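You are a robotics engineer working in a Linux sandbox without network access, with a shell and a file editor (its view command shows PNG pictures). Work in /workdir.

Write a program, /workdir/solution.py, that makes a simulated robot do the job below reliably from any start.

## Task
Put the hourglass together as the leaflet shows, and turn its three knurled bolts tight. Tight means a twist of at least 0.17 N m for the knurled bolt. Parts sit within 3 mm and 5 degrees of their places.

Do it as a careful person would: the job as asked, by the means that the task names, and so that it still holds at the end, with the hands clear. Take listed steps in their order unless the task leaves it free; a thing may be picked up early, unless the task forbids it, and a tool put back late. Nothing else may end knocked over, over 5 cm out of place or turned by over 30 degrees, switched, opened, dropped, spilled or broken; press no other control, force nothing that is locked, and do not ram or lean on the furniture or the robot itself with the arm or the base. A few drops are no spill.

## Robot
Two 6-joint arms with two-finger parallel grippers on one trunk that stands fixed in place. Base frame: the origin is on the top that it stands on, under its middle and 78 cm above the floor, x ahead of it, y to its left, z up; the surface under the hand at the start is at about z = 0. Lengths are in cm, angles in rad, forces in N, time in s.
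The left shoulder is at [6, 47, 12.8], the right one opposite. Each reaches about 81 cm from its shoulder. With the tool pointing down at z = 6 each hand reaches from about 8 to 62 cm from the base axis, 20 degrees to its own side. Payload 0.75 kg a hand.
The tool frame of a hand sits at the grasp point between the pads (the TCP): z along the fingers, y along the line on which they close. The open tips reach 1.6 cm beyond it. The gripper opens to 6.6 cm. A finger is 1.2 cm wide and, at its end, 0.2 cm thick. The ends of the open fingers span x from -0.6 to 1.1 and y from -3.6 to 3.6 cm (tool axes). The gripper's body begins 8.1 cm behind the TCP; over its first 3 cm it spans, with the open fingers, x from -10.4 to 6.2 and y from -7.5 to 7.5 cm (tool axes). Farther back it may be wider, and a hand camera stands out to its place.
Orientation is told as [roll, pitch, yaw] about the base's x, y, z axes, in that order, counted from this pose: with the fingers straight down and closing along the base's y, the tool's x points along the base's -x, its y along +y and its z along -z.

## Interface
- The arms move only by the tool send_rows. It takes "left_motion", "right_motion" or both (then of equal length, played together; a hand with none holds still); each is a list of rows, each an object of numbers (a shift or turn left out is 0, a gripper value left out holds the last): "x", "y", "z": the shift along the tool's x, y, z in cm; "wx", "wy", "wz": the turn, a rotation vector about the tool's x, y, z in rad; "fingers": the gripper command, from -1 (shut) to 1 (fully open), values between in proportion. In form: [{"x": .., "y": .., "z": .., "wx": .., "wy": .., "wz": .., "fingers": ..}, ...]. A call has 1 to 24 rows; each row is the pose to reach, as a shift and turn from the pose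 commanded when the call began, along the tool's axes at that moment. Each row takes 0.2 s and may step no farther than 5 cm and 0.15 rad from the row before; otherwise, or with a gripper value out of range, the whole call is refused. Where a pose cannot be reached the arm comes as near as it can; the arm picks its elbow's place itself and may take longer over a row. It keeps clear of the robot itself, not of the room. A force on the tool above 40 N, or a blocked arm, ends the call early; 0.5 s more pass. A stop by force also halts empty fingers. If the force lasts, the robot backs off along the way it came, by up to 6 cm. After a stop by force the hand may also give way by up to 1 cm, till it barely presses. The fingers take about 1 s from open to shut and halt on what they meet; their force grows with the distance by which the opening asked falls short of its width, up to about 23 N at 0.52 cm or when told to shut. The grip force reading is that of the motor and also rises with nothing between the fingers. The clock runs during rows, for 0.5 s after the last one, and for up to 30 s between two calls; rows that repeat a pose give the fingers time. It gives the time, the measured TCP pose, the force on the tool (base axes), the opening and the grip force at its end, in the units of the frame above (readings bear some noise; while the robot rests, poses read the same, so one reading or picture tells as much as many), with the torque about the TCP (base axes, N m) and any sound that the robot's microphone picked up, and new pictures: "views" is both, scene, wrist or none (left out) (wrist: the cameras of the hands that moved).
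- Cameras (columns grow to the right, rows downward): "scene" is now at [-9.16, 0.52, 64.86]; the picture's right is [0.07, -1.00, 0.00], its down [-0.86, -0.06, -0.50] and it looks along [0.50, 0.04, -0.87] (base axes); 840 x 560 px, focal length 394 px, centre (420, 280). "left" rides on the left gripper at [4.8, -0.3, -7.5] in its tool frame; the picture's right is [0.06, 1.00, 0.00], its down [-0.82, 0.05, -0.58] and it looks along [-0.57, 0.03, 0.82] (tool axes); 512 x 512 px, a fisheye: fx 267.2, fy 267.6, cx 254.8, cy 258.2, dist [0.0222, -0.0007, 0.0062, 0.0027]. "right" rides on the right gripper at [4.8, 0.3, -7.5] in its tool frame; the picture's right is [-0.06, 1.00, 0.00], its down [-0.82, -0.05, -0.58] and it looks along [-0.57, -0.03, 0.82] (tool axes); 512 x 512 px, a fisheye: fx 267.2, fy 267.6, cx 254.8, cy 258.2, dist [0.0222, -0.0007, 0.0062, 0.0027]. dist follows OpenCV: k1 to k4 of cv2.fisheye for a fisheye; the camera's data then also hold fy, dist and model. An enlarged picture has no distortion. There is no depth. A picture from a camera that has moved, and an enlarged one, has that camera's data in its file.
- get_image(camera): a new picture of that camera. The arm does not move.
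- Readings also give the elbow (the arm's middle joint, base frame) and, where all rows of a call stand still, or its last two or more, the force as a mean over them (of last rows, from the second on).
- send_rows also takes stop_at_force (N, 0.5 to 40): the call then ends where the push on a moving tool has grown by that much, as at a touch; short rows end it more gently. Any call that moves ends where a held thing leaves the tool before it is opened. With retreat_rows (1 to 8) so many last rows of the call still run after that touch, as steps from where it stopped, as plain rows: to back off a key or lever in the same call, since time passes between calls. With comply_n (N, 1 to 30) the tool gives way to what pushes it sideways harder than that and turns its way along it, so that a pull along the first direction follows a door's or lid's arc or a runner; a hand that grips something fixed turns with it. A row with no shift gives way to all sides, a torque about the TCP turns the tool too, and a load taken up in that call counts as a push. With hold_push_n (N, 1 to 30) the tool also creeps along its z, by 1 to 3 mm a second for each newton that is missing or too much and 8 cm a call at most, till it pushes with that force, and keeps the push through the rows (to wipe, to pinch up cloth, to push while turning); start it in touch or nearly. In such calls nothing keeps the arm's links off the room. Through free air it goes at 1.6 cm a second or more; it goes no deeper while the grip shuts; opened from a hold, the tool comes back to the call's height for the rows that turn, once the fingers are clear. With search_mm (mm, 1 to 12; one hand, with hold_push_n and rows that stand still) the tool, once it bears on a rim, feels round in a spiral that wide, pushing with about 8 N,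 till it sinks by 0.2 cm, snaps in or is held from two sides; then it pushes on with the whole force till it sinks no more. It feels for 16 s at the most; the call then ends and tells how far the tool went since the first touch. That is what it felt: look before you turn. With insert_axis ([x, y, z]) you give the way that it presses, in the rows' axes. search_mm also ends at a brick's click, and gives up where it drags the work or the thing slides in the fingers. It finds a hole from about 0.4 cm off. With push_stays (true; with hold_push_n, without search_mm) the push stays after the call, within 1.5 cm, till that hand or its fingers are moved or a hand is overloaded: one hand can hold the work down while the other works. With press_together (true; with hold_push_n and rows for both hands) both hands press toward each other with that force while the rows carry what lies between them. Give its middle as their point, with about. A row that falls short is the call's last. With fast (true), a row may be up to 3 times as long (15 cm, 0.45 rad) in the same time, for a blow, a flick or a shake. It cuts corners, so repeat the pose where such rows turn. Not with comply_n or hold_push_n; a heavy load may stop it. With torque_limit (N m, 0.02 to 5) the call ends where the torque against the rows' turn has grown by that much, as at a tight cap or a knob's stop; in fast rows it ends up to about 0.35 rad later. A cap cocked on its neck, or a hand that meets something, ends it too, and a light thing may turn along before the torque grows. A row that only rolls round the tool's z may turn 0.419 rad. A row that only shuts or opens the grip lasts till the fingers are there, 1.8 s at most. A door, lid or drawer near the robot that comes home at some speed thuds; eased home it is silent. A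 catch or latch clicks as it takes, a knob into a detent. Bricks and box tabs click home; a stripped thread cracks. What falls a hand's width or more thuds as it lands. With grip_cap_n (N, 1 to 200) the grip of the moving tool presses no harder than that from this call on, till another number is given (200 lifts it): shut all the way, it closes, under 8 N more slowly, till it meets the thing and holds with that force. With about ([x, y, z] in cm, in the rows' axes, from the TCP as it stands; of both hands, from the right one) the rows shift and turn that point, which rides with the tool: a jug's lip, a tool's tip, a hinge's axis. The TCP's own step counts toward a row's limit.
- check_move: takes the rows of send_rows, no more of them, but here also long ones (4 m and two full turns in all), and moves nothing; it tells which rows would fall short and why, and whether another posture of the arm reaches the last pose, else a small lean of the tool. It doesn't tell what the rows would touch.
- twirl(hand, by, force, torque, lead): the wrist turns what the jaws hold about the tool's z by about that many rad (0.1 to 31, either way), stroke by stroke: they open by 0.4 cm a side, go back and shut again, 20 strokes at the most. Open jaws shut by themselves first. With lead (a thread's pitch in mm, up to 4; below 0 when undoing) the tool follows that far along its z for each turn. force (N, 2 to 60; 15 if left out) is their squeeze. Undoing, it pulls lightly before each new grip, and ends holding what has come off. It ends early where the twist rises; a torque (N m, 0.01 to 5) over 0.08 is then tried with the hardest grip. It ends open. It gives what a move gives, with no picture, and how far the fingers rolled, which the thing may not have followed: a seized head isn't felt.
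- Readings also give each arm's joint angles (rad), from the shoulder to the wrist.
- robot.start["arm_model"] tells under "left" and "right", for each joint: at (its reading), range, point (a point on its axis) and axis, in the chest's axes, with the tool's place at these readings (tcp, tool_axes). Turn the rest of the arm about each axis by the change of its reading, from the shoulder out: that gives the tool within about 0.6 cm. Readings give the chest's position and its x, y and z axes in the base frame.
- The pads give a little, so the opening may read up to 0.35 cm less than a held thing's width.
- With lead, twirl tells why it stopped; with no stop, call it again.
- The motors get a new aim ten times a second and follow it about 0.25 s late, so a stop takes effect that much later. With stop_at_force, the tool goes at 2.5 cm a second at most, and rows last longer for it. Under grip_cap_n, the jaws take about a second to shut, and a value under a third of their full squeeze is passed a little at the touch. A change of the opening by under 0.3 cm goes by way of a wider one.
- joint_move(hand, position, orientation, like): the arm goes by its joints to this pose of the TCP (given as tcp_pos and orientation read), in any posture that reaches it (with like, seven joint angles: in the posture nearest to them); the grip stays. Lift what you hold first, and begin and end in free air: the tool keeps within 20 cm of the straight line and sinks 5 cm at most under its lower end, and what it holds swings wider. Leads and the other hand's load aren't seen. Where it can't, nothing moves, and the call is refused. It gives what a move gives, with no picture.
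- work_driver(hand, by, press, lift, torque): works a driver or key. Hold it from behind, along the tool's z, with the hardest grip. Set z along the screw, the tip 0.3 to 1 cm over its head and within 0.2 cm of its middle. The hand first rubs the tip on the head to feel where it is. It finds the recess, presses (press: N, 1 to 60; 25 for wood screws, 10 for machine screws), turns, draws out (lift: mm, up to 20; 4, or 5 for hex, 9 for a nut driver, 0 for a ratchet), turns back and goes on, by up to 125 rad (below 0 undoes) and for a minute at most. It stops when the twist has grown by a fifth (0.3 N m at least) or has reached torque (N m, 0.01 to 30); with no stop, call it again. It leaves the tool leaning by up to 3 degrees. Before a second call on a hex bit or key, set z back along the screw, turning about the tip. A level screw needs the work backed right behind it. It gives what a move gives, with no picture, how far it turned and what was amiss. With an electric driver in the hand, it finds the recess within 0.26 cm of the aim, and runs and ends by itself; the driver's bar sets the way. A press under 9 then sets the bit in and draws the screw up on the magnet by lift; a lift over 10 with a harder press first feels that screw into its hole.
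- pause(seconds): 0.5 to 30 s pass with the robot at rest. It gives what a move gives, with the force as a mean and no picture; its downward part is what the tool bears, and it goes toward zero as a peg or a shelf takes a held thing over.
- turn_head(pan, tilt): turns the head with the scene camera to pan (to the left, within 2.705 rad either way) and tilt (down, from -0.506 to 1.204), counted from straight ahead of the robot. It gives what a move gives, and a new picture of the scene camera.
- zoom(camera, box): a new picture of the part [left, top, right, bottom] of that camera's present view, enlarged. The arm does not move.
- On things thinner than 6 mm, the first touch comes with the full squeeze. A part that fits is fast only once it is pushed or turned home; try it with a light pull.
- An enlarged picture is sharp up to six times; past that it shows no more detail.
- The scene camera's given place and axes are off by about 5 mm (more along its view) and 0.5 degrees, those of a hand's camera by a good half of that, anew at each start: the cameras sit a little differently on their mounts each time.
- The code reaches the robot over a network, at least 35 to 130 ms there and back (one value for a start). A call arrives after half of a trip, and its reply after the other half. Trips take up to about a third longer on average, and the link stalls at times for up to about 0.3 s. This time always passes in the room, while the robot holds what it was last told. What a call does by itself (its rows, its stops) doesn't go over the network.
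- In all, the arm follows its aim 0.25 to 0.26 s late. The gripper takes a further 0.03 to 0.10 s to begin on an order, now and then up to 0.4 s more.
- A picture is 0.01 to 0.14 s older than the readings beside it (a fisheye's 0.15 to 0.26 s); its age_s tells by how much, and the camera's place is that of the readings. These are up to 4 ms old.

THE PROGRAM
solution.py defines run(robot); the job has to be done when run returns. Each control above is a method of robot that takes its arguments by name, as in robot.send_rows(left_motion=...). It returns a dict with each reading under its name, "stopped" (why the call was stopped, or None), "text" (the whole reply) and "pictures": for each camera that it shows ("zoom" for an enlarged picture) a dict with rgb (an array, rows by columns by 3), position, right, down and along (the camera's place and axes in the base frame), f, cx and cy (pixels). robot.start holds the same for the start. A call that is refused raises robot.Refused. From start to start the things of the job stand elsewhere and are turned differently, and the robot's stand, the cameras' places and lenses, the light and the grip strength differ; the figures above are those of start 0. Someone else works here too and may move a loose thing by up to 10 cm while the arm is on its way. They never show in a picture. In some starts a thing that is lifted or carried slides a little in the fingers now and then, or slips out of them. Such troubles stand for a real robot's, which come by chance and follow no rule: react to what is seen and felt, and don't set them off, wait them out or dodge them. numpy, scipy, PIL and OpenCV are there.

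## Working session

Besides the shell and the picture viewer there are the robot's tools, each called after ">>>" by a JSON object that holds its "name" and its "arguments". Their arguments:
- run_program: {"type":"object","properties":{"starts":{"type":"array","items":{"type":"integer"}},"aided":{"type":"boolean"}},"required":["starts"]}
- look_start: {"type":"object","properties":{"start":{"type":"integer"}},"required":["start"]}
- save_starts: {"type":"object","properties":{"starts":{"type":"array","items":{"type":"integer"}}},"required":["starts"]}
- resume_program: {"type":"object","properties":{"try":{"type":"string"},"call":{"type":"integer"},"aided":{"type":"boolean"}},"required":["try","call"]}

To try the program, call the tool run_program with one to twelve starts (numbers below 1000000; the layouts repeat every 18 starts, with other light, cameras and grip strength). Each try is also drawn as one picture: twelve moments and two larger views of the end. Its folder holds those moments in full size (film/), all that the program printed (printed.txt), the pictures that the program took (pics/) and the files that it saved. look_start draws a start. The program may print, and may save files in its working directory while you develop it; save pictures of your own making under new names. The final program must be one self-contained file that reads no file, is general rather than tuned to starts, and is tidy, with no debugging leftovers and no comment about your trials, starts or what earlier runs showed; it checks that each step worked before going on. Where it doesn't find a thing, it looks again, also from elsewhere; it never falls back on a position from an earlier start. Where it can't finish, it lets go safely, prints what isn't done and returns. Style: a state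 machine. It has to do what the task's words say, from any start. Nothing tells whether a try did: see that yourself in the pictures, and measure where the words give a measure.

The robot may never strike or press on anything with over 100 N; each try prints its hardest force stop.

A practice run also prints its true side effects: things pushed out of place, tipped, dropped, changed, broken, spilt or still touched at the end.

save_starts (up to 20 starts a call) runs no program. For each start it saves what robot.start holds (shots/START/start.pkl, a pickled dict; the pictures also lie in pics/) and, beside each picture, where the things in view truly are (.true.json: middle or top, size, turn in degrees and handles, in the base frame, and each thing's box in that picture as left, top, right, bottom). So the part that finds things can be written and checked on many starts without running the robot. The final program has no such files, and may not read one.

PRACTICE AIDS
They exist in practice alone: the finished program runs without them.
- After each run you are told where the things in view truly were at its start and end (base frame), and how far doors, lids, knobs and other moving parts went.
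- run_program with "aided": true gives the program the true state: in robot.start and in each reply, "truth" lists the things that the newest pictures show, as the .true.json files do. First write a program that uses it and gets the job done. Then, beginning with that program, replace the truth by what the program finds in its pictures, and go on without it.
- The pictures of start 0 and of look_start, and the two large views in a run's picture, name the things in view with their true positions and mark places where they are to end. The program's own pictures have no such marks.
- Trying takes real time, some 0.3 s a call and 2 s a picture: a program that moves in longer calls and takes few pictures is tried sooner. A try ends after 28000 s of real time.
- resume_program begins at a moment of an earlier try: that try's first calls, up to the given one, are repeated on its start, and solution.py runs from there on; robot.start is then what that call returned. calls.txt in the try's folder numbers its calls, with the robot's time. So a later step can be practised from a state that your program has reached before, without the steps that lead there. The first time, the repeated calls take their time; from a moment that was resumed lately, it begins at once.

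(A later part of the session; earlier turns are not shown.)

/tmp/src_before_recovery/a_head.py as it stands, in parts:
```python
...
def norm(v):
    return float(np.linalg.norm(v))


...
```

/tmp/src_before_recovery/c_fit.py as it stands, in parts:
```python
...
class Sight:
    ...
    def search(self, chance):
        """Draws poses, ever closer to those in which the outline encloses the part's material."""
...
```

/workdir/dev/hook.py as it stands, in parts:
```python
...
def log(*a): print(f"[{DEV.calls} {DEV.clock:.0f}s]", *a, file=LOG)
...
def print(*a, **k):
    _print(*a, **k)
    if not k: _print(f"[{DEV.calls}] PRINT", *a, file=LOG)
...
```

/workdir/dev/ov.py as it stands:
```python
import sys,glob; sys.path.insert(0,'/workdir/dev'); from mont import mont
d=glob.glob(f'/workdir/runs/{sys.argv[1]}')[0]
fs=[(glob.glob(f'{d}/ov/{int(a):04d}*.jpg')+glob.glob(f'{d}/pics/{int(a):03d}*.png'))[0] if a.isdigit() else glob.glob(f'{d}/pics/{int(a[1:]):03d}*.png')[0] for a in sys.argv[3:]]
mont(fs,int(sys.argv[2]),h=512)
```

View /workdir/runs/022_start3/film.png

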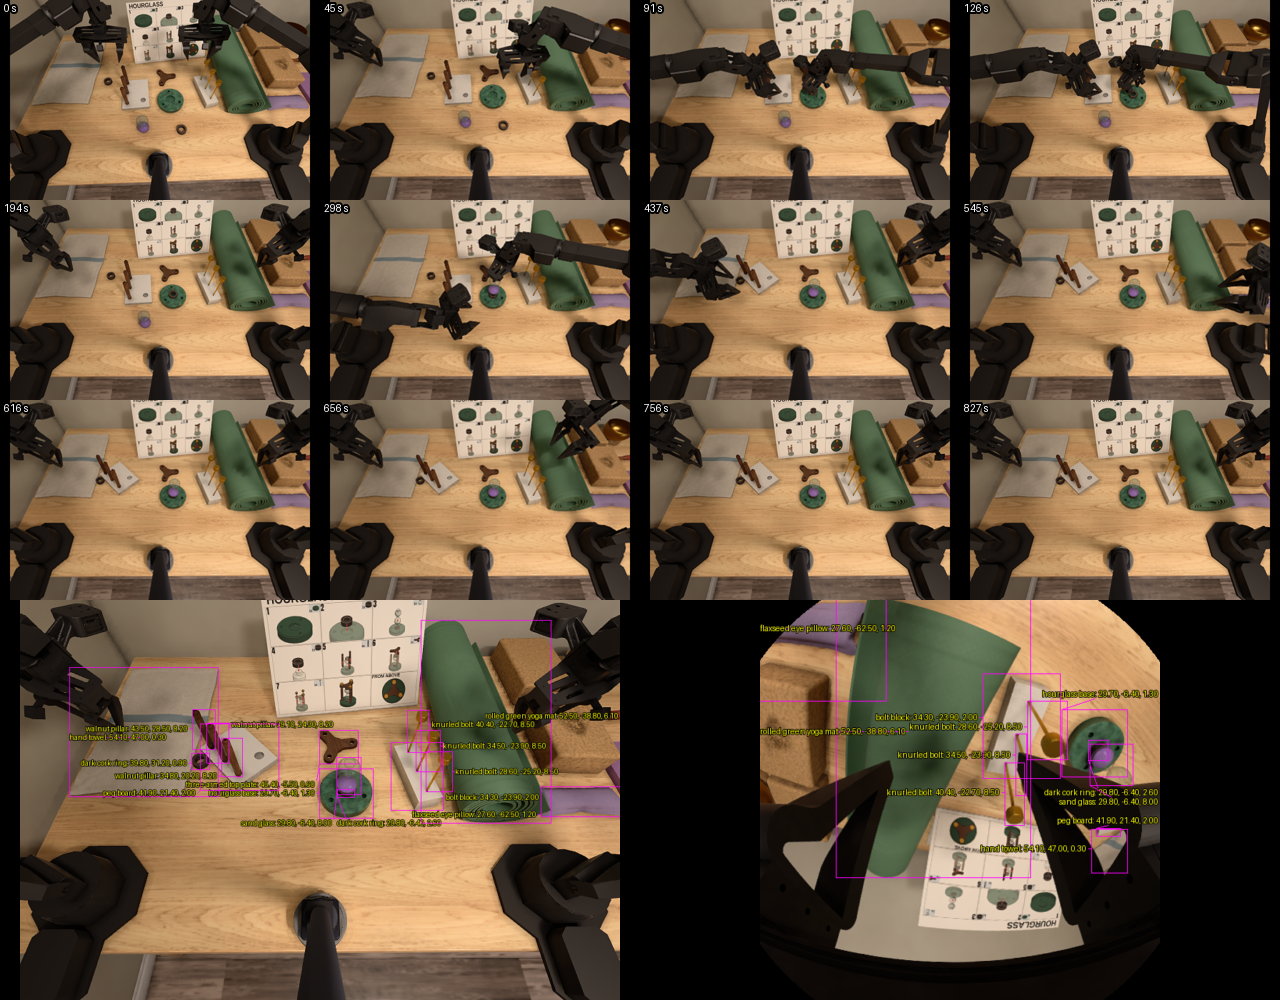

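```bash
cd /workdir; sed -n 372,398p runs/022_start3/log.txt | cut -c1-230; echo; sed -n 160,176p runs/022_start5/log.txt | cut -c1-230
```

```text
[200 339s]   MISS [ 0.091 -0.013 -0.048] lean [ 0.003 -0.002]  True
[200 339s] STATE accept step 1 cpu 23 right sand glass 1
[200 339s] STATE choose step 1 cpu 23 right sand glass 1
[201 339s]   grasp left cork ring 2 tool z [ 0.26 -0.15 -0.96] q [ 0.51  0.22  2.03  0.04  0.56 -0.05]
[201 339s] STATE approach step 2 cpu 23 left cork ring 2
[203 346s]   move l n=22 tip [38.32 18.45  5.04] err [-4.19 -8.06  0.81] dq [197.  17. -54.  46.  29. -58.] F [-2.   1.7  0.2] gap 5.8 0.0
[204 346s]   see l cork ring 2: True n 109 sup 0.98 sur 2.5 dbt 2.2 off [ 0.05 -0.27  0.02] [-0.002 -0.003 -0.   ] 
[205 350s]   move l n=10 tip [38.33 18.33  3.4 ] err [-4.23 -8.06  1.02] dq [195.   5. -43.  56.  18. -57.] F [-0.9 -0.6  2.2] gap 5.86 1.5
[206 353s]   move l n=10 tip [38.45 18.52  3.31] err [-4.11 -7.89  0.93] dq [192.   4. -38.  50.  10. -45.] F [-1.4 -2.2  3.5] gap 5.86 1.8
[207 356s]   move l n=10 tip [38.62 18.88  3.32] err [-3.93 -7.53  0.95] dq [185.   2. -35.  45.  10. -43.] F [-0.6 -1.5  2.5] gap 5.87 1.2
[208 360s]   move l n=9 tip [38.52 19.17  3.13] err [-4.04 -7.25  0.76] dq [182.  -1. -24.  43.   4. -38.] F [-3.  -1.5  3.8] gap 5.88 2.4
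[209 363s]   move l n=9 tip [38.58 19.37  3.06] err [-3.97 -7.05  0.68] dq [180.  -1. -22.  37.   5. -30.] F [-2.5 -2.9  5.4] gap 5.91 3.1
[210 366s]   move l n=9 tip [38.64 19.81  2.93] err [-3.92 -6.6   0.56] dq [174.  -4. -12.  26.  -0. -21.] F [-3.3 -0.9  5.3] gap 5.88 2.5
[211 366s]   see l cork ring 2: True n 107 sup 0.95 sur 0.8 dbt 1.9 off [-0.02 -0.03 -0.03] [ 0.001 -0.001 -0.   ] 
[212 370s]   move l n=9 tip [38.75 19.58  1.7 ] err [-3.81 -6.82  0.75] dq [176.  -6. -16.  30.  -2. -18.] F [-5.  -3.2 10.8] gap 5.95 3.4
[213 373s]   move l n=9 tip [38.89 19.8   1.7 ] err [-3.67 -6.61  0.75] dq [169.  -6. -17.  31.   0. -17.] F [-4.9 -2.7 10.9] gap 5.97 4.5
[214 376s]   move l n=8 tip [38.77 20.28  1.69] err [-3.79 -6.12  0.74] dq [165. -15.  -3.  23.  -2.  -6.] F [-5.1 -4.8 15.4] gap 5.98 5.4
[215 379s]   move l n=8 tip [39.18 20.33  1.7 ] err [-3.38 -6.08  0.75] dq [158.  -8. -14.  22.   2.  -7.] F [-3.9 -4.1 13. ] gap 6.0 4.5
[216 382s]   move l n=8 tip [38.94 20.49  1.68] err [-3.62 -5.91  0.73] dq [159. -16.  -1.  19.  -4.   0.] F [-5.1 -7.4 18.2] gap 6.02 5.4
[217 385s]   move l n=8 tip [39.38 20.56  1.68] err [-3.18 -5.85  0.73] dq [154.  -8. -13.  11.  -0.   6.] F [-9.6 -2.6 23.7] gap 6.05 5.6
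[218 385s]   see l cork ring 2: True n 85 sup 0.93 sur 1.2 dbt 2.0 off [-0.   -0.05 -0.04] [ 0.    -0.001 -0.   ] 
[219 388s]   move l n=7 tip [39.16 20.35  1.7 ] err [-3.42 -6.05  0.75] dq [160. -12.  -7.  14.  -7.  13.] F [ -5.5 -11.1  25.7] gap 6.09 7.2
[220 391s]   move l n=8 tip [39.39 21.    1.72] err [-3.19 -5.4   0.77] dq [148. -15.  -4.   4.  -0.   4.] F [-7.3 -6.1 21. ] gap 6.06 7.1
[221 393s]   move l n=7 tip [39.49 21.22  1.71] err [-3.08 -5.18  0.76] dq [143. -16.  -2.   2.  -1.   2.] F [-8.5 -5.8 27.6] gap 6.05 6.8
[222 395s]   CALL send_rows {} -> stopped in row 5 (left hand): the force on the tool passed its limit at 42 N (the readings are from after the stop); the commanded pose is now the measured one | left joints allow a turn about the
[222 395s]   move l n=7 tip [38.57 19.91  1.79] err [-4.   -6.49  0.84] dq [185. -18.  -1. -16.  -7.  18.] F [-2.2  5.5  8.2] gap 5.96 4.1
[222 395s] TROUBLE the left arm stopped short: stopped in row 5 (left hand): the force on the tool passed its limit at 42 N (the readings are from after the stop); the commanded pose is now the measured one

[105 160s]   MISS [-0.106 -0.041  0.648] lean [ 0.042 -0.003]  True
[105 160s] STATE insert step 1 cpu 11 left sand glass 1
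[106 163s]   move l n=5 tip [26.12 -3.37 12.72] err [-0.04 -0.12 -0.02] dq [ 1.  3. -5.  2.  1. -2.] F [ 1.5 -3.5  4. ] gap 2.27 25.2
[107 163s]   see l base 1: True n 205 sup 0.97 sur 0.7 dbt 2.6 off [-0.01  0.03  0.01] [0.001 0.    0.   ] 
[107 163s]   see l sand glass 1: True n 194 sup 0.75 sur 1.4 dbt 1.4 off [ 0.01 -0.   -0.02] [-0.003 -0.005 -0.003] 
[108 163s]   see r base 1: True n 198 sup 0.94 sur 0.5 dbt 2.2 off [-0.01  0.01 -0.  ] [-0.001  0.     0.   ] 
[108 163s]   see r sand glass 1: True n 178 sup 0.75 sur 1.9 dbt 1.1 off [-0.03  0.02 -0.01] [ 0.002  0.002 -0.   ] 
[108 163s]   MISS [-0.033 -0.155 -0.037] lean [0.001 0.003]  True
[108 163s] STATE release step 1 cpu 11 left sand glass 1
[109 165s]   fingers l 3.58 -> 3.59 f 0.2 shift [-0.11 -0.06  0.03]
[110 168s]   move l n=5 tip [25.76 -3.19 15.93] err [-0.03 -0.23 -0.09] dq [  1.  10. -12.   2.   5.  -4.] F [ 0.5  0.3 -1.9] gap 3.59 0.1
[111 168s]   see l base 1: True n 198 sup 0.98 sur 0.2 dbt 3.3 off [-0.    0.01  0.01] [ 0. -0.  0.] 
[111 168s]   see l sand glass 1: True n 197 sup 0.79 sur 2.0 dbt 5.0 off [ 0.03 -0.18 -0.09] [ 0.013  0.002 -0.   ] 
[112 168s]   see r base 1: True n 197 sup 0.93 sur 0.9 dbt 2.8 off [ 0.02 -0.04 -0.02] [-0.002  0.    -0.001] 
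[112 168s]   see r sand glass 1: True n 193 sup 0.81 sur 0.9 dbt 10.1 off [-0.24 -0.1   0.09] [-0.003 -0.015 -0.   ] JOLT from 0.65
[112 168s]   MISS [-0.2   -0.159  0.005] lean [-0.013 -0.006]  True
[112 168s] TROUBLE the sand glass does not sit in its place
```

```bash
cd /workdir; sed -n 1395,1535p runs/022_start5/log.txt | grep -v "pillar" | cut -c1-200
```

```text
[649 1050s]   inch r want [ 0.15  0.28 -0.05] got [0.12 0.26 0.02] daim [  0.   0.   0.   0. -12.   0.] dq [ -0.  -1.   1.   2. -14.  -4.] F -0.2
[650 1050s]   see r top plate 1: True n 63 sup 0.83 sur 0.5 dbt 2.5 off [0.03 0.03 0.  ] [-0.    -0.     0.001] 
[650 1050s]   see r base 1: True n 75 sup 0.95 sur 0.2 dbt 0.7 off [-0.01  0.   -0.  ] [-0.  0.  0.] 
[650 1050s]   see r knurled bolt 2: True n 50 sup 0.76 sur 1.1 dbt 1.0 off [-0.   -0.01 -0.06] [ 0.001 -0.    -0.   ] (wide 0.78)
[650 1050s]   HEAD in tool [0.27 0.03 0.11] z -0.69 base [26.47 -2.99] 1.9
[651 1052s]   fingers r 0.00 -> 2.41 f 24.6 shift [-0.05  0.01  0.01]
[653 1054s]   wring T 0.19 lag [ -2. -12.  -6.   4.   0.  15.] F [2.2 2.9 5.7] gap 2.42
[654 1055s]   wring T 0.32 lag [ -1. -13.  -6.   1.  -1.  26.] F [-0.8 -3.7 -0.7] gap 2.42
[655 1056s]   fingers r 3.67 -> 3.7 f 0.0 shift [0.   0.01 0.01]
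[655 1056s]   TWISTS [0.3] drag 0.020 turned 37.2
[656 1056s]   TRUTH base [26.8, -2.9, 1.3] -88.0 t0; bolt [31.4, -2.7, 9.1] -63.0 t0; bolt [24.4, 1.0, 9.6] -62.0 t0; bolt [24.7, -7.0, 9.6] -63.0 t0
[656 1056s] STATE judge step 7 cpu 107 right knurled bolt 2
[657 1056s]   see r top plate 1: True n 74 sup 0.85 sur 0.5 dbt 13.0 off [-0.05 -0.   -0.04] [0.    0.001 0.006] 
[657 1056s]   see r base 1: True n 52 sup 0.92 sur 0.7 dbt 0.9 off [ 0.05 -0.01  0.01] [ 0.    -0.001 -0.   ] 
[657 1056s]   see r knurled bolt 2: True n 50 sup 0.64 sur 0.4 dbt 1.1 off [ 0.   -0.   -0.02] [0.001 0.001 0.   ] (wide 0.72)
[658 1058s]   roll 0.25 lag [ -0. -13.  -6.  -1.  -1.   6.] T [ 0.06 -0.05 -0.04] F [-1.4 -3.8 -1.2] gap 3.7 
[659 1061s]   move r n=7 tip [31.18 -2.77 19.99] err [-0.    0.08  0.14] dq [ 0. -2. -1.  2. -3.  3.] F [1.1 3.7 1.6] gap 3.7 0.0
[659 1061s] STATE choose_bolt step 7 cpu 108 right knurled bolt 2
[659 1061s] STATE reach_head step 8 cpu 108 left knurled bolt 3
[660 1066s]   move r n=17 tip [ 27.24 -35.65  25.2 ] err [0.05 0.15 0.07] dq [ 6.  4. -5. -1.  0.  5.] F [2.2 1.9 1.1] gap 3.7 0.1
[661 1071s]   move l n=18 tip [22.89  1.   20.02] err [-1.29 -0.14  0.04] dq [ 23.  -3.   2.   6.  12. -17.] F [-0.3  0.1  0. ] gap 4.18 0.0
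[662 1071s]   see l top plate 1: True n 79 sup 0.81 sur 0.7 dbt 2.3 off [-0.07  0.04  0.02] [0.001 0.001 0.004] 
[662 1071s]   see l base 1: True n 106 sup 0.99 sur 0.9 dbt 0.7 off [ 0.05 -0.03 -0.02] [ 0.    -0.001  0.   ] 
[662 1071s]   see l knurled bolt 3: True n 48 sup 0.81 sur 0.2 dbt 1.2 off [-0.   -0.   -0.01] [ 0. -0. -0.] (wide 0.83)
[663 1074s]   move l n=4 tip [22.73  1.09 17.52] err [-1.17 -0.39  1.02] dq [ 24. -19.  -2.   2.   1.  -9.] F [-2.7  1.3  3. ] gap 4.16 0.1
[664 1076s]   move l n=2 tip [22.67  1.2  17.51] err [-1.23 -0.29  1.  ] dq [ 25. -20.  -1.   2.   4.  -5.] F [-1.8 -4.6 16.2] gap 4.11 0.1
[665 1078s]   move l n=2 tip [22.77  1.1  17.52] err [-1.12 -0.39  1.01] dq [ 23. -19.  -3.   2.   0.  -3.] F [-4.2 -3.1 19.1] gap 4.11 0.2
[666 1080s]   move l n=2 tip [22.8   1.1  17.55] err [-1.09 -0.39  1.04] dq [ 21. -14. -11.   7.   8.  -3.] F [-7.1  0.9 13.3] gap 4.06 0.1
[667 1081s]   move l n=2 tip [22.85  1.12 17.51] err [-1.05 -0.37  1.  ] dq [ 19. -17.  -6.   9.   4.   1.] F [-7.7 -2.2 25.5] gap 4.04 0.0
[668 1083s]   move l n=2 tip [23.02  1.1  17.56] err [-0.87 -0.38  1.05] dq [ 16. -17.  -7.   7.   1.  -1.] F [-8.3 -1.2 27.6] gap 4.03 0.2
[669 1083s]   TRUTH base [26.8, -2.9, 1.3] -88.0 t1; bolt [31.5, -2.7, 9.1] -63.0 t1; bolt [24.5, 1.0, 9.6] -63.0 t1; bolt [24.8, -6.9, 9.6] -63.0 t1
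[669 1083s] STATE spin step 8 cpu 109 left knurled bolt 3
[670 1086s]   roll -2.40 lag [-54.  -3.   3. -17.   3.  38.] T [-0.05 -0.05 -0.05] F [-1.8 -1.   7.7] gap 4.17 
[671 1086s]   see l top plate 1: True n 84 sup 0.87 sur 1.9 dbt 3.6 off [-0.09  0.02 -0.09] [-0.    -0.002 -0.022] 
[671 1086s]   see l base 1: True n 47 sup 0.98 sur 0.9 dbt 0.9 off [-0.04  0.04 -0.  ] [0.001 0.001 0.   ] 
[671 1086s]   see l knurled bolt 3: True n 50 sup 0.74 sur 1.1 dbt 6.7 off [ 0.02 -0.1  -0.16] [ 0.013  0.003 -0.   ] JOLT from 0.48
[672 1088s]   inch l want [-0.01 -0.12  0.82] got [ 0.1   0.02 -0.  ] daim [  0. -41.   0.   4.  -7.   0.] dq [-5. -3.  5.  6. -6.  3.] F 3.3
[673 1089s]   move l n=2 tip [24.49  0.92 15.82] err [ 0.3   0.21 -0.52] dq [-5.  9.  2. -5.  3.  3.] F [-1.3  4.5 -1.1] gap 4.21 0.1
[674 1091s]   move l n=1 tip [24.45  0.68 15.94] err [ 0.27 -0.03 -0.41] dq [-5.  7.  2.  2. -7.  2.] F [ 1.8 -6.   1.6] gap 4.21 0.0
[675 1092s]   inch l want [-0.26  0.03  0.42] got [-0.24  0.06  0.05] daim [  0. -12.   0.   8.   7.  -5.] dq [ 2. -4.  5.  6.  2. -2.] F -0.1
[676 1094s]   inch l want [-0.02 -0.03  0.37] got [-0.05  0.07  0.18] daim [ 0. -7.  0.  1. -4. -3.] dq [ 0. -3. -0. -0.  4. -3.] F -2.4
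[677 1095s]   inch l want [ 0.03 -0.1   0.19] got [-0.01 -0.17  0.28] daim [ 0. -4.  0.  0. -5.  0.] dq [-1. -1. -8.  5. -0. -0.] F -0.7
[678 1095s]   see l top plate 1: True n 92 sup 0.86 sur 0.5 dbt 3.0 off [ 0.01 -0.01 -0.04] [-0.    -0.001  0.   ] 
[678 1095s]   see l base 1: True n 47 sup 0.98 sur 0.1 dbt 0.8 off [ 0.01  0.   -0.  ] [ 0. -0.  0.] 
[678 1095s]   see l knurled bolt 3: True n 50 sup 0.68 sur 0.5 dbt 1.1 off [ 0.   -0.01 -0.02] [0.001 0.    0.   ] (wide 0.68)
[678 1095s]   HEAD in tool [ 0.05 -0.02  0.14] z -0.16 base [26.54 -3.14] 0.7
[679 1098s]   fingers l 0.00 -> 2.4 f 25.2 shift [0.01 0.01 0.07]
[681 1101s]   roll 2.40 lag [-28. -10.  -6.   3.   5.  22.] T [ 0.08 -0.02  0.02] F [ 5.1 -0.4  9. ] gap 2.41 
[682 1103s]   roll 2.40 lag [-31. -11.  -5.  -2.  -3.  27.] T [ 0.23 -0.03  0.04] F [3.3 0.4 7.7] gap 2.44 
[683 1104s]   fingers l 3.67 -> 3.78 f 1.1 shift [-0.24 -0.08 -0.03]
[683 1104s] STATE spin step 8 cpu 110 left knurled bolt 3
[684 1108s]   roll -4.84 lag [-37. -11. -13.  -8.   6.  33.] T [-0.02  0.02  0.  ] F [2.  1.6 1.4] gap 3.69 
[685 1108s]   see l top plate 1: False n 70 sup 0.10 sur 0.6 dbt 3.2 off [-0.02 -0.07  0.02] [-0.     0.    -0.004] (wide 0.15)
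[685 1108s]   see l base 1: False n 58 sup 0.02 sur 0.2 dbt 1.8 off [-0.    0.02 -0.  ] [0. 0. 0.] (wide 0.03)
[685 1108s]   see l knurled bolt 3: False n 28 sup 0.00 sur 0.1 dbt 3.3 off [ 0.01 -0.01 -0.  ] [ 0.  0. -0.] (wide 0.00)
[686 1108s]   see l top plate 1: False n 67 sup 0.16 sur 0.4 dbt 11.2 off [ 0.04 -0.14  0.01] [-0.     0.     0.015] (wide 0.16)
[686 1108s]   see l base 1: False n 53 sup 0.06 sur 0.3 dbt 5.5 off [ 0.04  0.15 -0.  ] [ 0. -0.  0.] (wide 0.04)
[686 1108s]   see l knurled bolt 3: False n 28 sup 0.00 sur 0.1 dbt 11.5 off [0.07 0.01 0.  ] [-0.     0.    -0.005] (wide 0.00)
[687 1108s]   see l top plate 1: False n 66 sup 0.17 sur 0.2 dbt 30.6 off [ 0.08 -0.16  0.  ] [-0.     0.     0.021] (wide 0.17)
[687 1108s]   see l base 1: False n 173 sup 0.42 sur 4.8 dbt 14.9 off [-2.84  4.64 -0.02] [-0.001  0.001  0.505] (wide 0.42)
[687 1108s]   see l knurled bolt 3: True n 33 sup 0.94 sur 3.0 dbt 31.6 off [ 0.75 -3.7  -0.07] [0.    0.    0.013] (wide 0.94)
[688 1115s]   move l n=10 tip [23.45 -3.64 16.74] err [-2.45 -0.94  0.45] dq [ 42.  -8.  -1.  17.  -2. -29.] F [-1.   3.3 -1.4] gap 3.72 0.0
[689 1117s]   move l n=3 tip [23.3  -3.53 16.04] err [-2.58 -0.83 -0.26] dq [ 45.  -0.  10.  13.  -2. -24.] F [-1.3 -3.3  2.5] gap 3.7 0.0
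[690 1119s]   move l n=3 tip [23.78 -3.55 16.53] err [-2.11 -0.85  0.23] dq [ 39.  -4.   1.   9.  -4. -18.] F [ 0.1 -4.   2.4] gap 3.7 0.1
[691 1121s]   move l n=3 tip [24.38 -3.45 16.55] err [-1.5  -0.75  0.25] dq [ 29.   0.  -9.   6.  -1. -12.] F [-2.  -3.8  6. ] gap 3.72 0.2
[692 1123s]   move l n=2 tip [24.72 -2.9  16.75] err [-1.16 -0.2   0.45] dq [ 21. -21.  23.   2.  -9.  -9.] F [-1.2  2.9 -3.3] gap 3.72 0.6
[693 1125s]   move l n=2 tip [25.19 -3.11 16.3 ] err [-0.7  -0.42 -0.  ] dq [16.  5. -9. -3.  1. -1.] F [ 1.2 -2.   1.4] gap 3.73 0.0
[694 1125s]   see l top plate 1: False n 69 sup 0.06 sur 0.3 dbt 17.6 off [ 0.02 -0.04  0.  ] [-0. -0.  0.] (wide 0.07)
[694 1125s]   see l base 1: False n 48 sup 0.04 sur 0.3 dbt 7.2 off [0.21 0.11 0.  ] [-0.   -0.    0.05] (wide 0.07)
[694 1125s]   see l knurled bolt 3: True n 39 sup 0.92 sur 1.2 dbt 3.6 off [ 0.17  0.03 -0.06] [ 0.     0.003 -0.009] (wide 0.90)
[695 1128s]   move l n=2 tip [25.75 -2.8  15.53] err [-0.28 -0.16 -0.74] dq [ 6.  8. 11. -1. -9. -5.] F [ 1.7 -7.5  2.3] gap 3.73 0.1
[696 1130s]   move l n=1 tip [25.72 -2.7  16.1 ] err [-0.3  -0.07 -0.17] dq [ 5.  4. -2.  3.  4.  2.] F [-1.3  1.3 -1.7] gap 3.73 0.1
[697 1131s]   inch l want [0.29 0.07 0.17] got [ 0.27 -0.03  0.1 ] daim [  0.  -8.   0. -13.  -6.   0.] dq [ -1.  -4.   4. -10. -10.   0.] F 1.7
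[698 1132s]   inch l want [0.02 0.1  0.07] got [0.13 0.12 0.03] daim [ 0.  0.  0. -2.  5.  0.] dq [-0. -0. -1. -7.  4. -1.] F -0.2
[699 1134s]   inch l want [-0.11 -0.01  0.04] got [-0.19 -0.06  0.55] daim [0. 0. 0. 6. 1. 0.] dq [  1.  -3. -14.   6.  10.   2.] F -1.9
[700 1135s]   inch l want [ 0.08  0.04 -0.51] got [ 0.09  0.08 -0.85] daim [ 0. 40.  0. -5.  2.  0.] dq [  0.   5.  19.  -6. -10.  -0.] F 0.9
[701 1135s]   see l top plate 1: False n 80 sup 0.04 sur 0.4 dbt 16.6 off [-0.   -0.05 -0.  ] [0.    0.    0.024] (wide 0.06)
[701 1135s]   see l base 1: False n 47 sup 0.04 sur 0.3 dbt 6.5 off [ 0.14  0.1  -0.  ] [0.    0.    0.036] (wide 0.12)
[701 1135s]   see l knurled bolt 3: True n 50 sup 0.72 sur 0.4 dbt 3.5 off [ 0.02 -0.03 -0.01] [ 0.001  0.    -0.003] (wide 0.74)
[702 1138s]   inch l want [ 0.03 -0.05  0.33] got [ 0.   -0.03  0.07] daim [  0. -37.   0.   0.  -5.   0.] dq [-1.  0. -3.  2.  1. -0.] F -0.9
[703 1139s]   inch l want [ 0.03 -0.02  0.26] got [ 0.04 -0.07  0.68] daim [ 0. -5.  0. -0. -2.  0.] dq [ -0.  -2. -19.  -0.   9.  -1.] F 0.3
[704 1141s]   inch l want [-0.01  0.05 -0.42] got [-0.01  0.03 -0.4 ] daim [ 0. 39.  0.  0.  5.  0.] dq [-0.  1. 11.  1. -6.  0.] F -1.8
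[704 1141s]   HEAD in tool [0.11 0.01 0.02] z -0.25 base [28.6  -6.36] 3.3
[705 1142s]   fingers l 0.00 -> 2.39 f 25.1 shift [ 0.02  0.   -0.01]
[707 1145s]   roll 2.40 lag [-50.  -9. -10. -18.  22.  20.] T [0.09 0.04 0.03] F [  3.  -14.4   9.9] gap 2.39 
[708 1148s]   roll 2.40 lag [-50. -10. -11. -18.  13.  21.] T [-0.07  0.05  0.  ] F [ 0.  -3.5  1.3] gap 2.41 
[709 1149s]   fingers l 3.67 -> 3.69 f 0.0 shift [ 0.13  0.09 -0.15]
[709 1149s] STATE spin step 8 cpu 116 left knurled bolt 3
[710 1152s]   roll -4.90 lag [-48. -13. -23. -15.  10.  33.] T [0.09 0.05 0.  ] F [ 2.1 -3.4  2.7] gap 3.69 
[711 1152s]   see l top plate 1: False n 65 sup 0.03 sur 0.1 dbt 15.1 off [ 0.01  0.06 -0.  ] [ 0.    -0.    -0.012] (wide 0.03)
[711 1152s]   see l base 1: False n 70 sup 0.09 sur 0.1 dbt 6.5 off [0.07 0.03 0.  ] [-0.    -0.     0.015] (wide 0.04)
[711 1152s]   see l knurled bolt 3: False n 25 sup 0.04 sur 0.4 dbt 3.3 off [-0.   -0.04 -0.02] [ 0. -0. -0.] (wide 0.04)
[712 1152s]   see l top plate 1: False n 70 sup 0.06 sur 0.7 dbt 18.3 off [-0.31  0.1   0.  ] [ 0.     0.    -0.033] (wide 0.04)
[712 1152s]   see l base 1: False n 129 sup 0.08 sur 3.3 dbt 8.4 off [ 0.37 -1.54  0.03] [-0.001 -0.001 -0.119] (wide 0.08)
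[712 1152s]   see l knurled bolt 3: False n 148 sup 0.24 sur 5.6 dbt 11.3 off [-3.19 -0.59 -0.05] [-0.002 -0.007  0.253] (wide 0.23)
[713 1152s]   see l top plate 1: False n 65 sup 0.02 sur 0.2 dbt 33.3 off [ 0.1 -0.  -0. ] [ 0.    -0.    -0.048] (wide 0.08)
[713 1152s]   see l base 1: False n 127 sup 0.06 sur 1.7 dbt 16.4 off [ 0.29 -1.64  0.01] [ 0.001 -0.    -0.324] (wide 0.09)
[713 1152s]   see l knurled bolt 3: False n 150 sup 0.27 sur 2.1 dbt 30.9 off [-3.29 -0.6  -0.01] [-0.001 -0.002  0.268] (wide 0.24)
[713 1152s] TROUBLE the bolt's head is not to be seen
```

```bash
cd /workdir; python3 dev/ov.py 022_start1 2 146 147 ; sed -n 225,247p runs/022_start1/log.txt | cut -c1-200; grep -n "part " runs/022_start1/log.txt | head -30; python3 - <<'E'
import re,numpy as np,glob
for s in (2,7,1):
    E=[]
    for l in open(f'runs/022_start{s}/log.txt'):
        m=re.search(r'move (.) n=(\d+) tip \[(.*?)\] err \[(.*?)\] dq \[(.*?)\]',l)
        if m: E.append((np.linalg.norm(np.array(m[4].split(),float)),np.abs(np.array(m[5].split(),float)).max(),l))
    e=np.array([x[:2] for x in E]); print(s,len(e),np.percentile(e,[50,90,99],axis=0).T)
    for x in sorted(E,key=lambda x:-x[0])[:7]: print('   ',x[2].strip()[:170])
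E
```

```text
[138 206s]   see l sand glass 1: True n 208 sup 0.70 sur 1.6 dbt 1.3 off [-0.04 -0.03  0.02] [ 0.001 -0.005 -0.   ] (wide 0.69)
[138 206s]   see l cork ring 2: True n 70 sup 0.99 sur 0.4 dbt 1.0 off [ 0.   -0.   -0.01] [-0.    -0.001  0.   ] 
[139 206s]   see r base 1: True n 207 sup 0.95 sur 0.8 dbt 1.7 off [-0.02 -0.01 -0.04] [-0.     0.001 -0.001] 
[139 206s]   see r sand glass 1: True n 259 sup 0.87 sur 1.1 dbt 0.6 off [-0.01  0.01  0.  ] [ 0.001 -0.002 -0.   ] 
[139 206s]   see r cork ring 2: True n 61 sup 1.00 sur 1.2 dbt 0.7 off [-0.02  0.01  0.03] [-0.     0.002  0.   ] 
[139 206s]   MISS [ 0.035 -0.107 -0.028] lean [-0.008  0.004]  True
[139 206s] STATE release step 2 cpu 16 left cork ring 2
[140 209s]   fingers l 5.40 -> 5.41 f 0.0 shift [-0.11 -0.03  0.03]
[141 211s]   move l n=5 tip [29.31 -1.47 16.52] err [-0.21 -0.25 -0.14] dq [ 5.  5. -4.  3. -2. -3.] F [ 1.2 -1.6 -0.7] gap 5.41 0.1
[142 211s]   see l base 1: True n 188 sup 0.96 sur 0.7 dbt 2.9 off [0.04 0.04 0.  ] [ 0.001 -0.     0.001] 
[142 211s]   see l sand glass 1: True n 182 sup 0.65 sur 1.1 dbt 1.5 off [ 0.03 -0.03 -0.  ] [0.005 0.003 0.   ] (wide 0.75)
[142 211s]   see l cork ring 2: True n 95 sup 0.98 sur 1.6 dbt 3.2 off [-0.06  0.03 -0.07] [-0.012 -0.026  0.   ] 
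[143 211s]   see r base 1: True n 207 sup 0.95 sur 0.4 dbt 2.2 off [0.01 0.   0.01] [-0.    -0.    -0.001] 
[143 211s]   see r sand glass 1: True n 248 sup 0.86 sur 1.7 dbt 0.6 off [ 0.    0.04 -0.01] [-0.003  0.     0.   ] 
[143 211s]   see r cork ring 2: True n 96 sup 0.98 sur 1.6 dbt 0.8 off [0.   0.   0.04] [ 0.005  0.007 -0.   ] 
[143 211s]   MISS [-0.016  0.033 -0.042] lean [-0.013  0.012]  True
[143 211s] STATE accept step 2 cpu 17 left cork ring 2
[143 211s] STATE choose step 2 cpu 17 left cork ring 2
[144 211s]   grasp left pillar 2 tool z [ 0.24 -0.24 -0.94] q [ 0.69  0.1   1.82  0.03  0.89 -0.11]
[144 211s] STATE approach step 3 cpu 18 left pillar 2
[145 217s]   move l n=12 tip [39.86 18.3  17.07] err [ 0.13 -0.03 -0.12] dq [-2.  6. -4.  0. -0. -2.] F [ 3.3 -2.9  0.4] gap 3.43 0.1
[146 217s]   see l pillar 2: False n 205 sup 0.34 sur 1.7 dbt 9.8 off [-0.38 -0.58  0.06] [0.008 0.014 0.   ] (wide 0.35)
[146 217s] TROUBLE the pillar is not where it was
29:[29 61s]   part base 1 [29.8 -1.1  1.2]
30:[29 61s]   part top plate 1 [45.  -3.3  0.6]
31:[29 61s]   part pillar 1 [27.4 19.7  8.2]
32:[29 61s]   part pillar 2 [39.7 18.3  8.2]
33:[29 61s]   part pillar 3 [33.  18.7  8.2]
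34:[29 61s]   part knurled bolt 1 [ 27.  -17.    8.5]
35:[29 61s]   part knurled bolt 2 [ 21.  -16.    8.5]
36:[29 61s]   part knurled bolt 3 [ 15.  -15.4   8.5]
37:[29 61s]   part sand glass 1 [18.4 30.   5.6]
38:[29 61s]   part cork ring 1 [17.4 12.   0.8]
39:[29 61s]   part cork ring 2 [36.3 31.3  0.8]
339:[176 286s]   part base 1 [29.7 -1.2  1.2]
340:[176 286s]   part top plate 1 [45.2 -3.6  0.6]
341:[176 286s]   part pillar 1 [27.2 19.5  8.2]
342:[176 286s]   part pillar 2 [39.2 17.9  8.2]
343:[176 286s]   part pillar 3 [33.2 18.7  8.2]
344:[176 286s]   part knurled bolt 1 [ 26.7 -16.9   8.5]
345:[176 286s]   part knurled bolt 2 [ 20.7 -16.2   8.5]
346:[176 286s]   part knurled bolt 3 [ 14.7 -15.5   8.5]
347:[176 286s]   part sand glass 1 [29.7 -1.2  8. ]
348:[176 286s]   part cork ring 1 [29.7 -1.2  2.6]
349:[176 286s]   part cork ring 2 [29.6 -1.2 13.3]
2 163 [[ 0.22226111  1.08075932  1.88811903]
 [ 9.         44.         70.76      ]]
    [72 122s]   move r n=21 tip [10.56 -1.18 18.73] err [ 2.16 -9.47  4.99] dq [ -30. -412.  484. -105. -119.  557.] F [0.6 2.9 1.5] gap 4.17 0.0
    [169 304s]   move l n=34 tip [26.99 -8.51 18.21] err [0.98 0.36 1.71] dq [-12. -23. -10. -15.   1.  42.] F [-1.5  4.6 -2.4] gap 4.04 26.8
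    [489 786s]   move l n=4 tip [19.54 -5.28 23.24] err [ 0.17 -0.72  1.66] dq [  2.   4. -45.  -0.  15.   3.] F [-1.1  2.5 -2. ] gap 6.59 0.0
    [353 591s]   move l n=21 tip [20.79 -1.68 23.03] err [-0.06 -1.05  1.43] dq [ 19.  20. -57. -26.  40.  38.] F [-0.2  2.4 -1.5] gap 6.59 0.1
    [436 708s]   move l n=5 tip [18.62  2.38 23.05] err [ 0.07 -0.89  1.45] dq [ 14.  14. -47. -29.  31.  37.] F [ 1.4 -0.9  0.4] gap 6.59 0.2
    [78 139s]   move l n=22 tip [26.94 37.93 24.82] err [-0.88  0.93 -0.81] dq [-57. -25.  42.  40.   7. -13.] F [-2.   1.3 -1.9] gap 6.61 0.0
    [309 514s]   move l n=38 tip [ 24.58 -12.66  15.69] err [0.48 0.2  1.4 ] dq [ -1. -31.  11. -22. -11.  23.] F [-1.7  4.1 -1.3] gap 1.64 27.0
7 146 [[ 0.19155466  0.3466944   0.75089057]
 [ 7.         13.         19.75      ]]
    [288 407s]   move r n=36 tip [37.49 -7.39  7.94] err [-0.   -5.    4.28] dq [ -19. -155.  137.  -85.   68.   -3.] F [-1.8 -3.1  0. ] gap 4.8 0.1
    [401 600s]   move r n=7 tip [26.47 -1.52 27.15] err [ 0.04  0.3  -0.7 ] dq [ 3. 17. -3. -3. -0.  5.] F [3.  4.1 0.4] gap 2.41 28.2
    [835 1264s]   move l n=30 tip [30.78  0.29 14.23] err [-0.3  -0.06 -0.67] dq [  6.   0.  22. -10.  -5.  -2.] F [ 4.6 -4.4  0. ] gap 6.57 0.0
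    [291 413s]   move r n=12 tip [37.44 -7.11 12.61] err [-0.07  0.19  0.69] dq [ 3. -9. -8.  1.  3. -2.] F [-2.2 -3.9 -1.5] gap 4.8 0.0
    [327 501s]   move r n=22 tip [42.32 -5.09  4.42] err [0.11 0.2  0.62] dq [  2.  -4. -14.  -1.   8.   0.] F [-0.6 -1.5  0.5] gap 4.77 0.2
    [616 932s]   move l n=20 tip [18.46 -0.36 20.49] err [-0.27 -0.05  0.5 ] dq [  6.  -1. -16.  -1.  14.   3.] F [-2.3  4.5 -2.8] gap 4.18 0.1
    [369 559s]   move r n=9 tip [ 30.08 -18.3   18.53] err [ 0.2   0.05 -0.51] dq [-5. 16. -2.  3. -2. -6.] F [1.4 2.6 1.1] gap 4.19 0.1
1 104 [[1.31719262e-01 7.98544710e-01 2.97976172e+00]
 [6.00000000e+00 1.34000000e+01 1.68810000e+02]]
    [307 478s]   move r n=15 tip [32.11 -9.69 15.5 ] err [ 4.09 -5.7  -1.7 ] dq [-157.  -83.  171.   51.  -86. -154.] F [-0.2 -2.1 -1.2] gap 2.88 33.4
    [311 482s]   move r n=7 tip [31.97 -9.48 15.67] err [ 0.01  0.   -2.98] dq [ -0.  13.  83.   1. -96.  -2.] F [2.  1.  1.9] gap 2.88 32.7
    [309 480s]   move r n=7 tip [31.95 -9.51 15.63] err [-0.03  0.09 -2.97] dq [  1.  14.  82.   2. -98.  -5.] F [-0.7  1.2 -0.3] gap 2.88 32.7
    [321 509s]   move r n=21 tip [31.47 -8.51 30.98] err [ 0.24  0.07 -2.42] dq [   0.  -96.  269.   -7. -149.  -12.] F [-2.  -2.8 -5.5] gap 2.9 33.3
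    [317 497s]   move r n=8 tip [31.44 -9.45 26.18] err [ 0.12 -0.05 -1.86] dq [  0.  26.  21.  -6.   3. -20.] F [-0.4 -0.7 -0.7] gap 2.9 33.4
    [316 494s]   move r n=7 tip [31.33 -9.4  25.03] err [ 0.01  0.01 -1.57] dq [  5.  26.  10. -11.   8.  -8.] F [ -2.8  -0.4 -28.6] gap 2.9 33.1
    [320 505s]   move r n=12 tip [31.24 -8.58 30.39] err [-0.02  0.42 -1.21] dq [  6.  19.  12.  -1.  -4. -15.] F [ -8.5   0.  -36.2] gap 2.9 32.9
```

View /tmp/a.png

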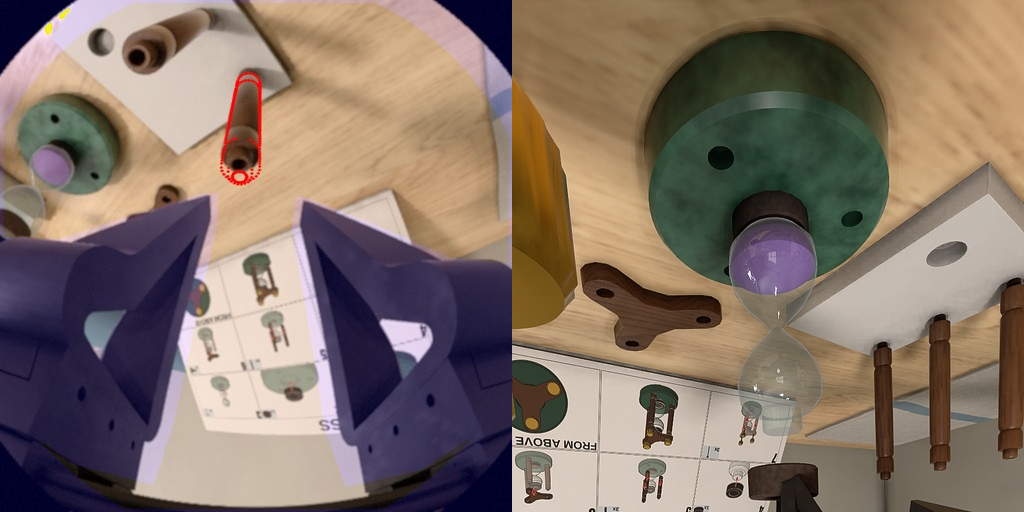

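```bash
cd /workdir; cat src/c_fit.py
```

```text
# ---------------------------------------------------------------------------- pictures and materials

CONTRAST = np.array([[1 / 3, 1, 0], [1 / 3, -1, 0.8], [1 / 3, 0, -0.8]], np.float32)
TONES = np.array([[1 / 3, 1, 0], [1 / 3, -1, 1], [1 / 3, 0, -1]], np.float32)


def tone(rgb):
    """Brightness, redness and yellowness on a logarithmic scale."""
    return np.log(rgb + np.float32(10)) @ TONES


# How much a tone, taken relative to the table's, looks like a material.

def marble(t):
    return ramp(t[..., 1], -0.2, -0.36)


def walnut(t):
    return ramp(t[..., 1], 0.07, 0.17) * ramp(t[..., 0], -0.3, -0.6) * ramp(t[..., 2], 0.8, 0.55)


def cork(t):
    return ramp(t[..., 0], -0.5, -0.85) * ramp(t[..., 1], -0.2, -0.07) * ramp(t[..., 2], 0.65, 0.45)


def brass(t):
    return ramp(t[..., 2] - 0.7 * np.abs(t[..., 1]), 0.2, 0.5)


def sand(t):
    return ramp(t[..., 2] - t[..., 1], -0.28, -0.5)


class View:
    """One picture with its lens. Points are given in the camera's own frame."""

    def __init__(self, picture, table_tone=0.0):
        self.rgb, self.table_tone = picture["rgb"], table_tone
        self.given = pose(picture["position"], Rotation.from_matrix(
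            np.array([picture["right"], picture["down"], picture["along"]]).T).as_matrix())
        self.focal = np.array([picture["f"], picture.get("fy", picture["f"])], float)
        self.centre = np.array([picture["cx"], picture["cy"]], float) - 0.5
        self.dist = picture.get("dist")
        self.size = np.array(self.rgb.shape[1::-1])
        self.smooth = cv2.GaussianBlur(self.rgb.astype(np.float32), (0, 0), 0.8)
        self.clear = np.zeros(self.rgb.shape[:2], np.uint8)
        self.clear[3:-3, 3:-3] = 1
        if self.dist is not None:
            self.clear &= cv2.circle(0 * self.clear, tuple(int(c) for c in self.centre), 282, 1, -1)

    def bend(self, theta):
        square, (k1, k2, k3, k4) = theta * theta, self.dist
        return theta * (1 + square * (k1 + square * (k2 + square * (k3 + square * k4))))

    def project(self, C):
        if self.dist is None:
            return self.centre + self.focal * C[..., :2] / np.maximum(C[..., 2:], 1e-3)
        r = np.maximum(np.hypot(C[..., :1], C[..., 1:2]), 1e-9)
        return self.centre + self.focal * C[..., :2] / r * self.bend(np.arctan2(r, C[..., 2:]))

    def blank(self, C):
        """Takes the convex body with these corners out of the picture."""
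        C = C[C[:, 2] > 0.3]
        if len(C) > 2:
            outline = cv2.convexHull(np.clip(self.project(C), -9000, 9000).astype(np.int32))
            cv2.fillConvexPoly(self.clear, outline, 0)

    def shows(self, U):
        at = np.clip(U, 0, self.size - 1).astype(int)
        return self.clear[at[..., 1], at[..., 0]] > 0

    def tones(self, rgb):
        return tone(rgb) - self.table_tone

    def mask(self, material):
        return material(self.tones(self.smooth)).astype(np.float32)


def sample(image, U):
    U = U.astype(np.float32)
    return cv2.remap(image, U[..., 0], U[..., 1], cv2.INTER_LINEAR, borderMode=cv2.BORDER_REPLICATE)


def edge_score(inner, outer, sort, material):
    """How much a change from the inner to the outer tone looks like this sort of edge of the material."""
    change = outer - inner
    size = np.linalg.norm(change * np.float32([1, 2.5, 2]), axis=-1)
    size = np.where(sort == HOLE, np.maximum(-1.5 * change[..., 0], 0.5 * size), size)
    size = np.where(sort == CLEAR, 2 * size, size)
    inside, outside = material(inner), material(outer)
    suits = np.where(sort == OUTLINE, (0.2 + 0.8 * inside) * (1 - 0.5 * outside), 0.2 + 0.6 * inside)
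    return np.tanh(np.maximum(size - 0.04, 0) / 0.4) * np.where(sort == CLEAR, 0.7, suits)


# ---------------------------------------------------------------------------- outline fitting

class Trace:
    """The edges of one body that show in one picture, and where the picture has edges near them."""

    def __init__(self, view, kind, T, hidden):
        self.view, self.material = view, kind.material
        eye = inverse(T)[:3, 3]
        rows = kind.shape.edges(eye)
        C = apply(T, rows[:, :3])
        seen = view.shows(view.project(C)) & (C[:, 2] > 1)
        seen &= ~kind.shape.hides(rows[:, :3] + 0.02 * unit(rows[:, 6:9]), eye) & ~hidden(C)
        rows, C = rows[seen], C[seen]
        self.points, self.sort, self.start, self.count = rows[:, :3], rows[:, 9], view.project(C), len(rows)
        self.along = unit(view.project(C + 0.01 * rows[:, 3:6] @ T[:3, :3].T) - self.start)
        normal = np.c_[self.along[:, 1], -self.along[:, 0]]
        outward = view.project(C + 0.01 * rows[:, 6:9] @ T[:3, :3].T) - self.start
        self.normal = normal * np.where((normal * outward).sum(1) < 0, -1, 1)[:, None]

    def scan(self, reach):
        span = int(reach) + 5
        steps = np.arange(-span, span + 1.0)
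        line = self.start[:, None] + steps[None, :, None] * self.normal[:, None]
        colours = sum(sample(self.view.smooth, line + s * self.along[:, None]) for s in (-1.2, 0, 1.2)) / 3
        size = np.linalg.norm((colours[:, 2:] - colours[:, :-2]) @ CONTRAST, axis=-1)
        left, mid, right = size[:, 1:-3], size[:, 2:-2], size[:, 3:-1]
        tones = self.view.tones(colours)
        score = edge_score(tones[:, 1:-5], tones[:, 5:-1], self.sort[:, None], self.material)
        self.peak = np.where((mid > left) & (mid >= right) & self.view.shows(line[:, 3:-3]), score, 0)
        nudge = 0.5 * (right - left) / np.maximum(2 * mid - left - right, 1e-6)
        self.offset = steps[3:-3] + np.clip(nudge, -0.5, 0.5)

    def moved(self, T):
        """How far each edge point lies along its normal when the body is at T."""
        return ((self.view.project(apply(T, self.points)) - self.start) * self.normal).sum(1)

    def match(self, at, width):
        """The likeliest picture edge for each point, and the trust in it."""
        score = self.peak * np.exp(-0.5 * ((self.offset - at[:, None]) / width) ** 2)
        best = score.argmax(1)[:, None]
        top = np.take_along_axis(score, best, 1)[:, 0]
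        return np.take_along_axis(self.offset, best, 1)[:, 0], top / (top + 0.25)


class Sight:
    """One part in one picture: expected at a pose in the camera's frame, within a covariance.

    Its offset from that pose is a shift and a turn about the part's middle.
    """

    def __init__(self, view, kind, expected, spread, blockers):
        self.view, self.kind, self.expected, self.spread = view, kind, expected, spread
        self.blockers = [(shape, inverse(T)) for shape, T in blockers]
        self.offset, self.settled, self.support, self.surprise = np.zeros(6), spread, 0.0, 0.0
        self.trace = self.traced()

    def place(self, offset):
        return self.expected @ twist(offset) @ pose(-self.kind.middle)

    def hidden(self, C):
        hidden = np.zeros(len(C), bool)
        for shape, back in self.blockers:
            hidden |= shape.hides(apply(back, C), back[:3, 3])
        return hidden

    def traced(self):
        trace = Trace(self.view, self.kind, self.place(self.offset), self.hidden)
        trace.slopes = np.array([trace.moved(self.place(self.offset + d)) * 1e3 for d in 1e-3 * np.eye(6)]).T
        return trace

    def doubt(self):
        """How many pixels the edges may lie from where they are expected."""
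        return math.sqrt(((self.trace.slopes @ self.spread) * self.trace.slopes).sum(1).mean())

    def search(self, chance):
        """Draws poses, ever closer to those in which the outline encloses the part's material."""
        trace = self.trace
        use = np.flatnonzero(trace.sort == OUTLINE if (trace.sort == OUTLINE).sum() > 30 else trace.sort <= CREASE)
        if len(use) < 8:
            return
        use = use[::len(use) // 70 + 1]
        root, mask = np.linalg.cholesky(self.spread), self.view.mask(self.kind.material)
        points, normal, pixels = trace.points[use] - self.kind.middle, trace.normal[use], trace.slopes[use] @ root
        mean, scatter = np.zeros(6), 1.4 * np.eye(6)
        for _ in range(6):
            blur = float(np.clip(0.2 * norm(pixels @ scatter) / math.sqrt(len(use)), 1.2, 12))
            Z = mean + chance.standard_normal((600, 6)) @ scatter.T
            D = Z @ root.T
            P = points @ Rotation.from_rotvec(D[:, 3:]).as_matrix().transpose(0, 2, 1) + D[:, None, :3]
            U, soft = self.view.project(apply(self.expected, P)), cv2.GaussianBlur(mask, (0, 0), blur)
            contrast = sample(soft, U - 1.3 * blur * normal) - sample(soft, U + 1.3 * blur * normal)
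            best = Z[np.argsort(0.002 * (Z ** 2).sum(1) - contrast.mean(1))[:25]]
            mean = best[:8].mean(0)
            scatter = np.linalg.cholesky(np.cov(best.T) + 0.1 * scatter @ scatter.T)
        self.offset = root @ mean

    def refine(self, widest):
        """Lays the part's edges on the picture's edges, looking for them ever closer by."""
        prior, finest = np.linalg.inv(self.spread), max(1.0, 0.0012 * self.view.focal[0])
        for width in np.geomspace(max(widest, 1.5 * finest), finest, 5):
            trace = self.trace = self.traced()
            if not trace.count:
                return
            trace.scan(2.5 * width)
            step = np.zeros(6)
            for shrink in (1, 0.7, 0.5):
                at = trace.slopes @ step
                target, trust = trace.match(at, width)
                scale = max(0.6 * width * shrink, 0.5 * finest)
                weight = trust / (1 + ((target - at) / scale) ** 2) / (2 * scale) ** 2
                self.settled = np.linalg.inv(prior + trace.slopes.T @ (trace.slopes * weight[:, None]))
                pull = trace.slopes.T @ (weight * (target - at)) - prior @ (self.offset + step)
                step = step + self.settled @ pull
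            self.offset = self.offset + step
        self.support = float(np.mean((trust > 0.4) & (np.abs(target - at) < 1.3 * finest)))
        self.surprise = math.sqrt(self.offset @ prior @ self.offset)

    def solve(self, chance):
        """Fits from the expected pose and, if that is in doubt, from the best pose of a search too."""
        doubt, focal = self.doubt(), self.view.focal[0]
        self.refine(min(1.5 * doubt, 0.012 * focal))
        if doubt > 0.004 * focal and (self.support < 0.8 or doubt > 0.015 * focal):
            rival = copy.copy(self)
            rival.offset, rival.support = np.zeros(6), 0.0
            rival.trace = rival.traced()
            rival.search(chance)
            rival.refine(min(doubt, 0.008 * focal))
            if rival.merit() > self.merit():
                return rival
        return self

    def merit(self):
        return self.support * min(self.trace.count, 60) / 60 - 0.003 * self.surprise ** 2
```

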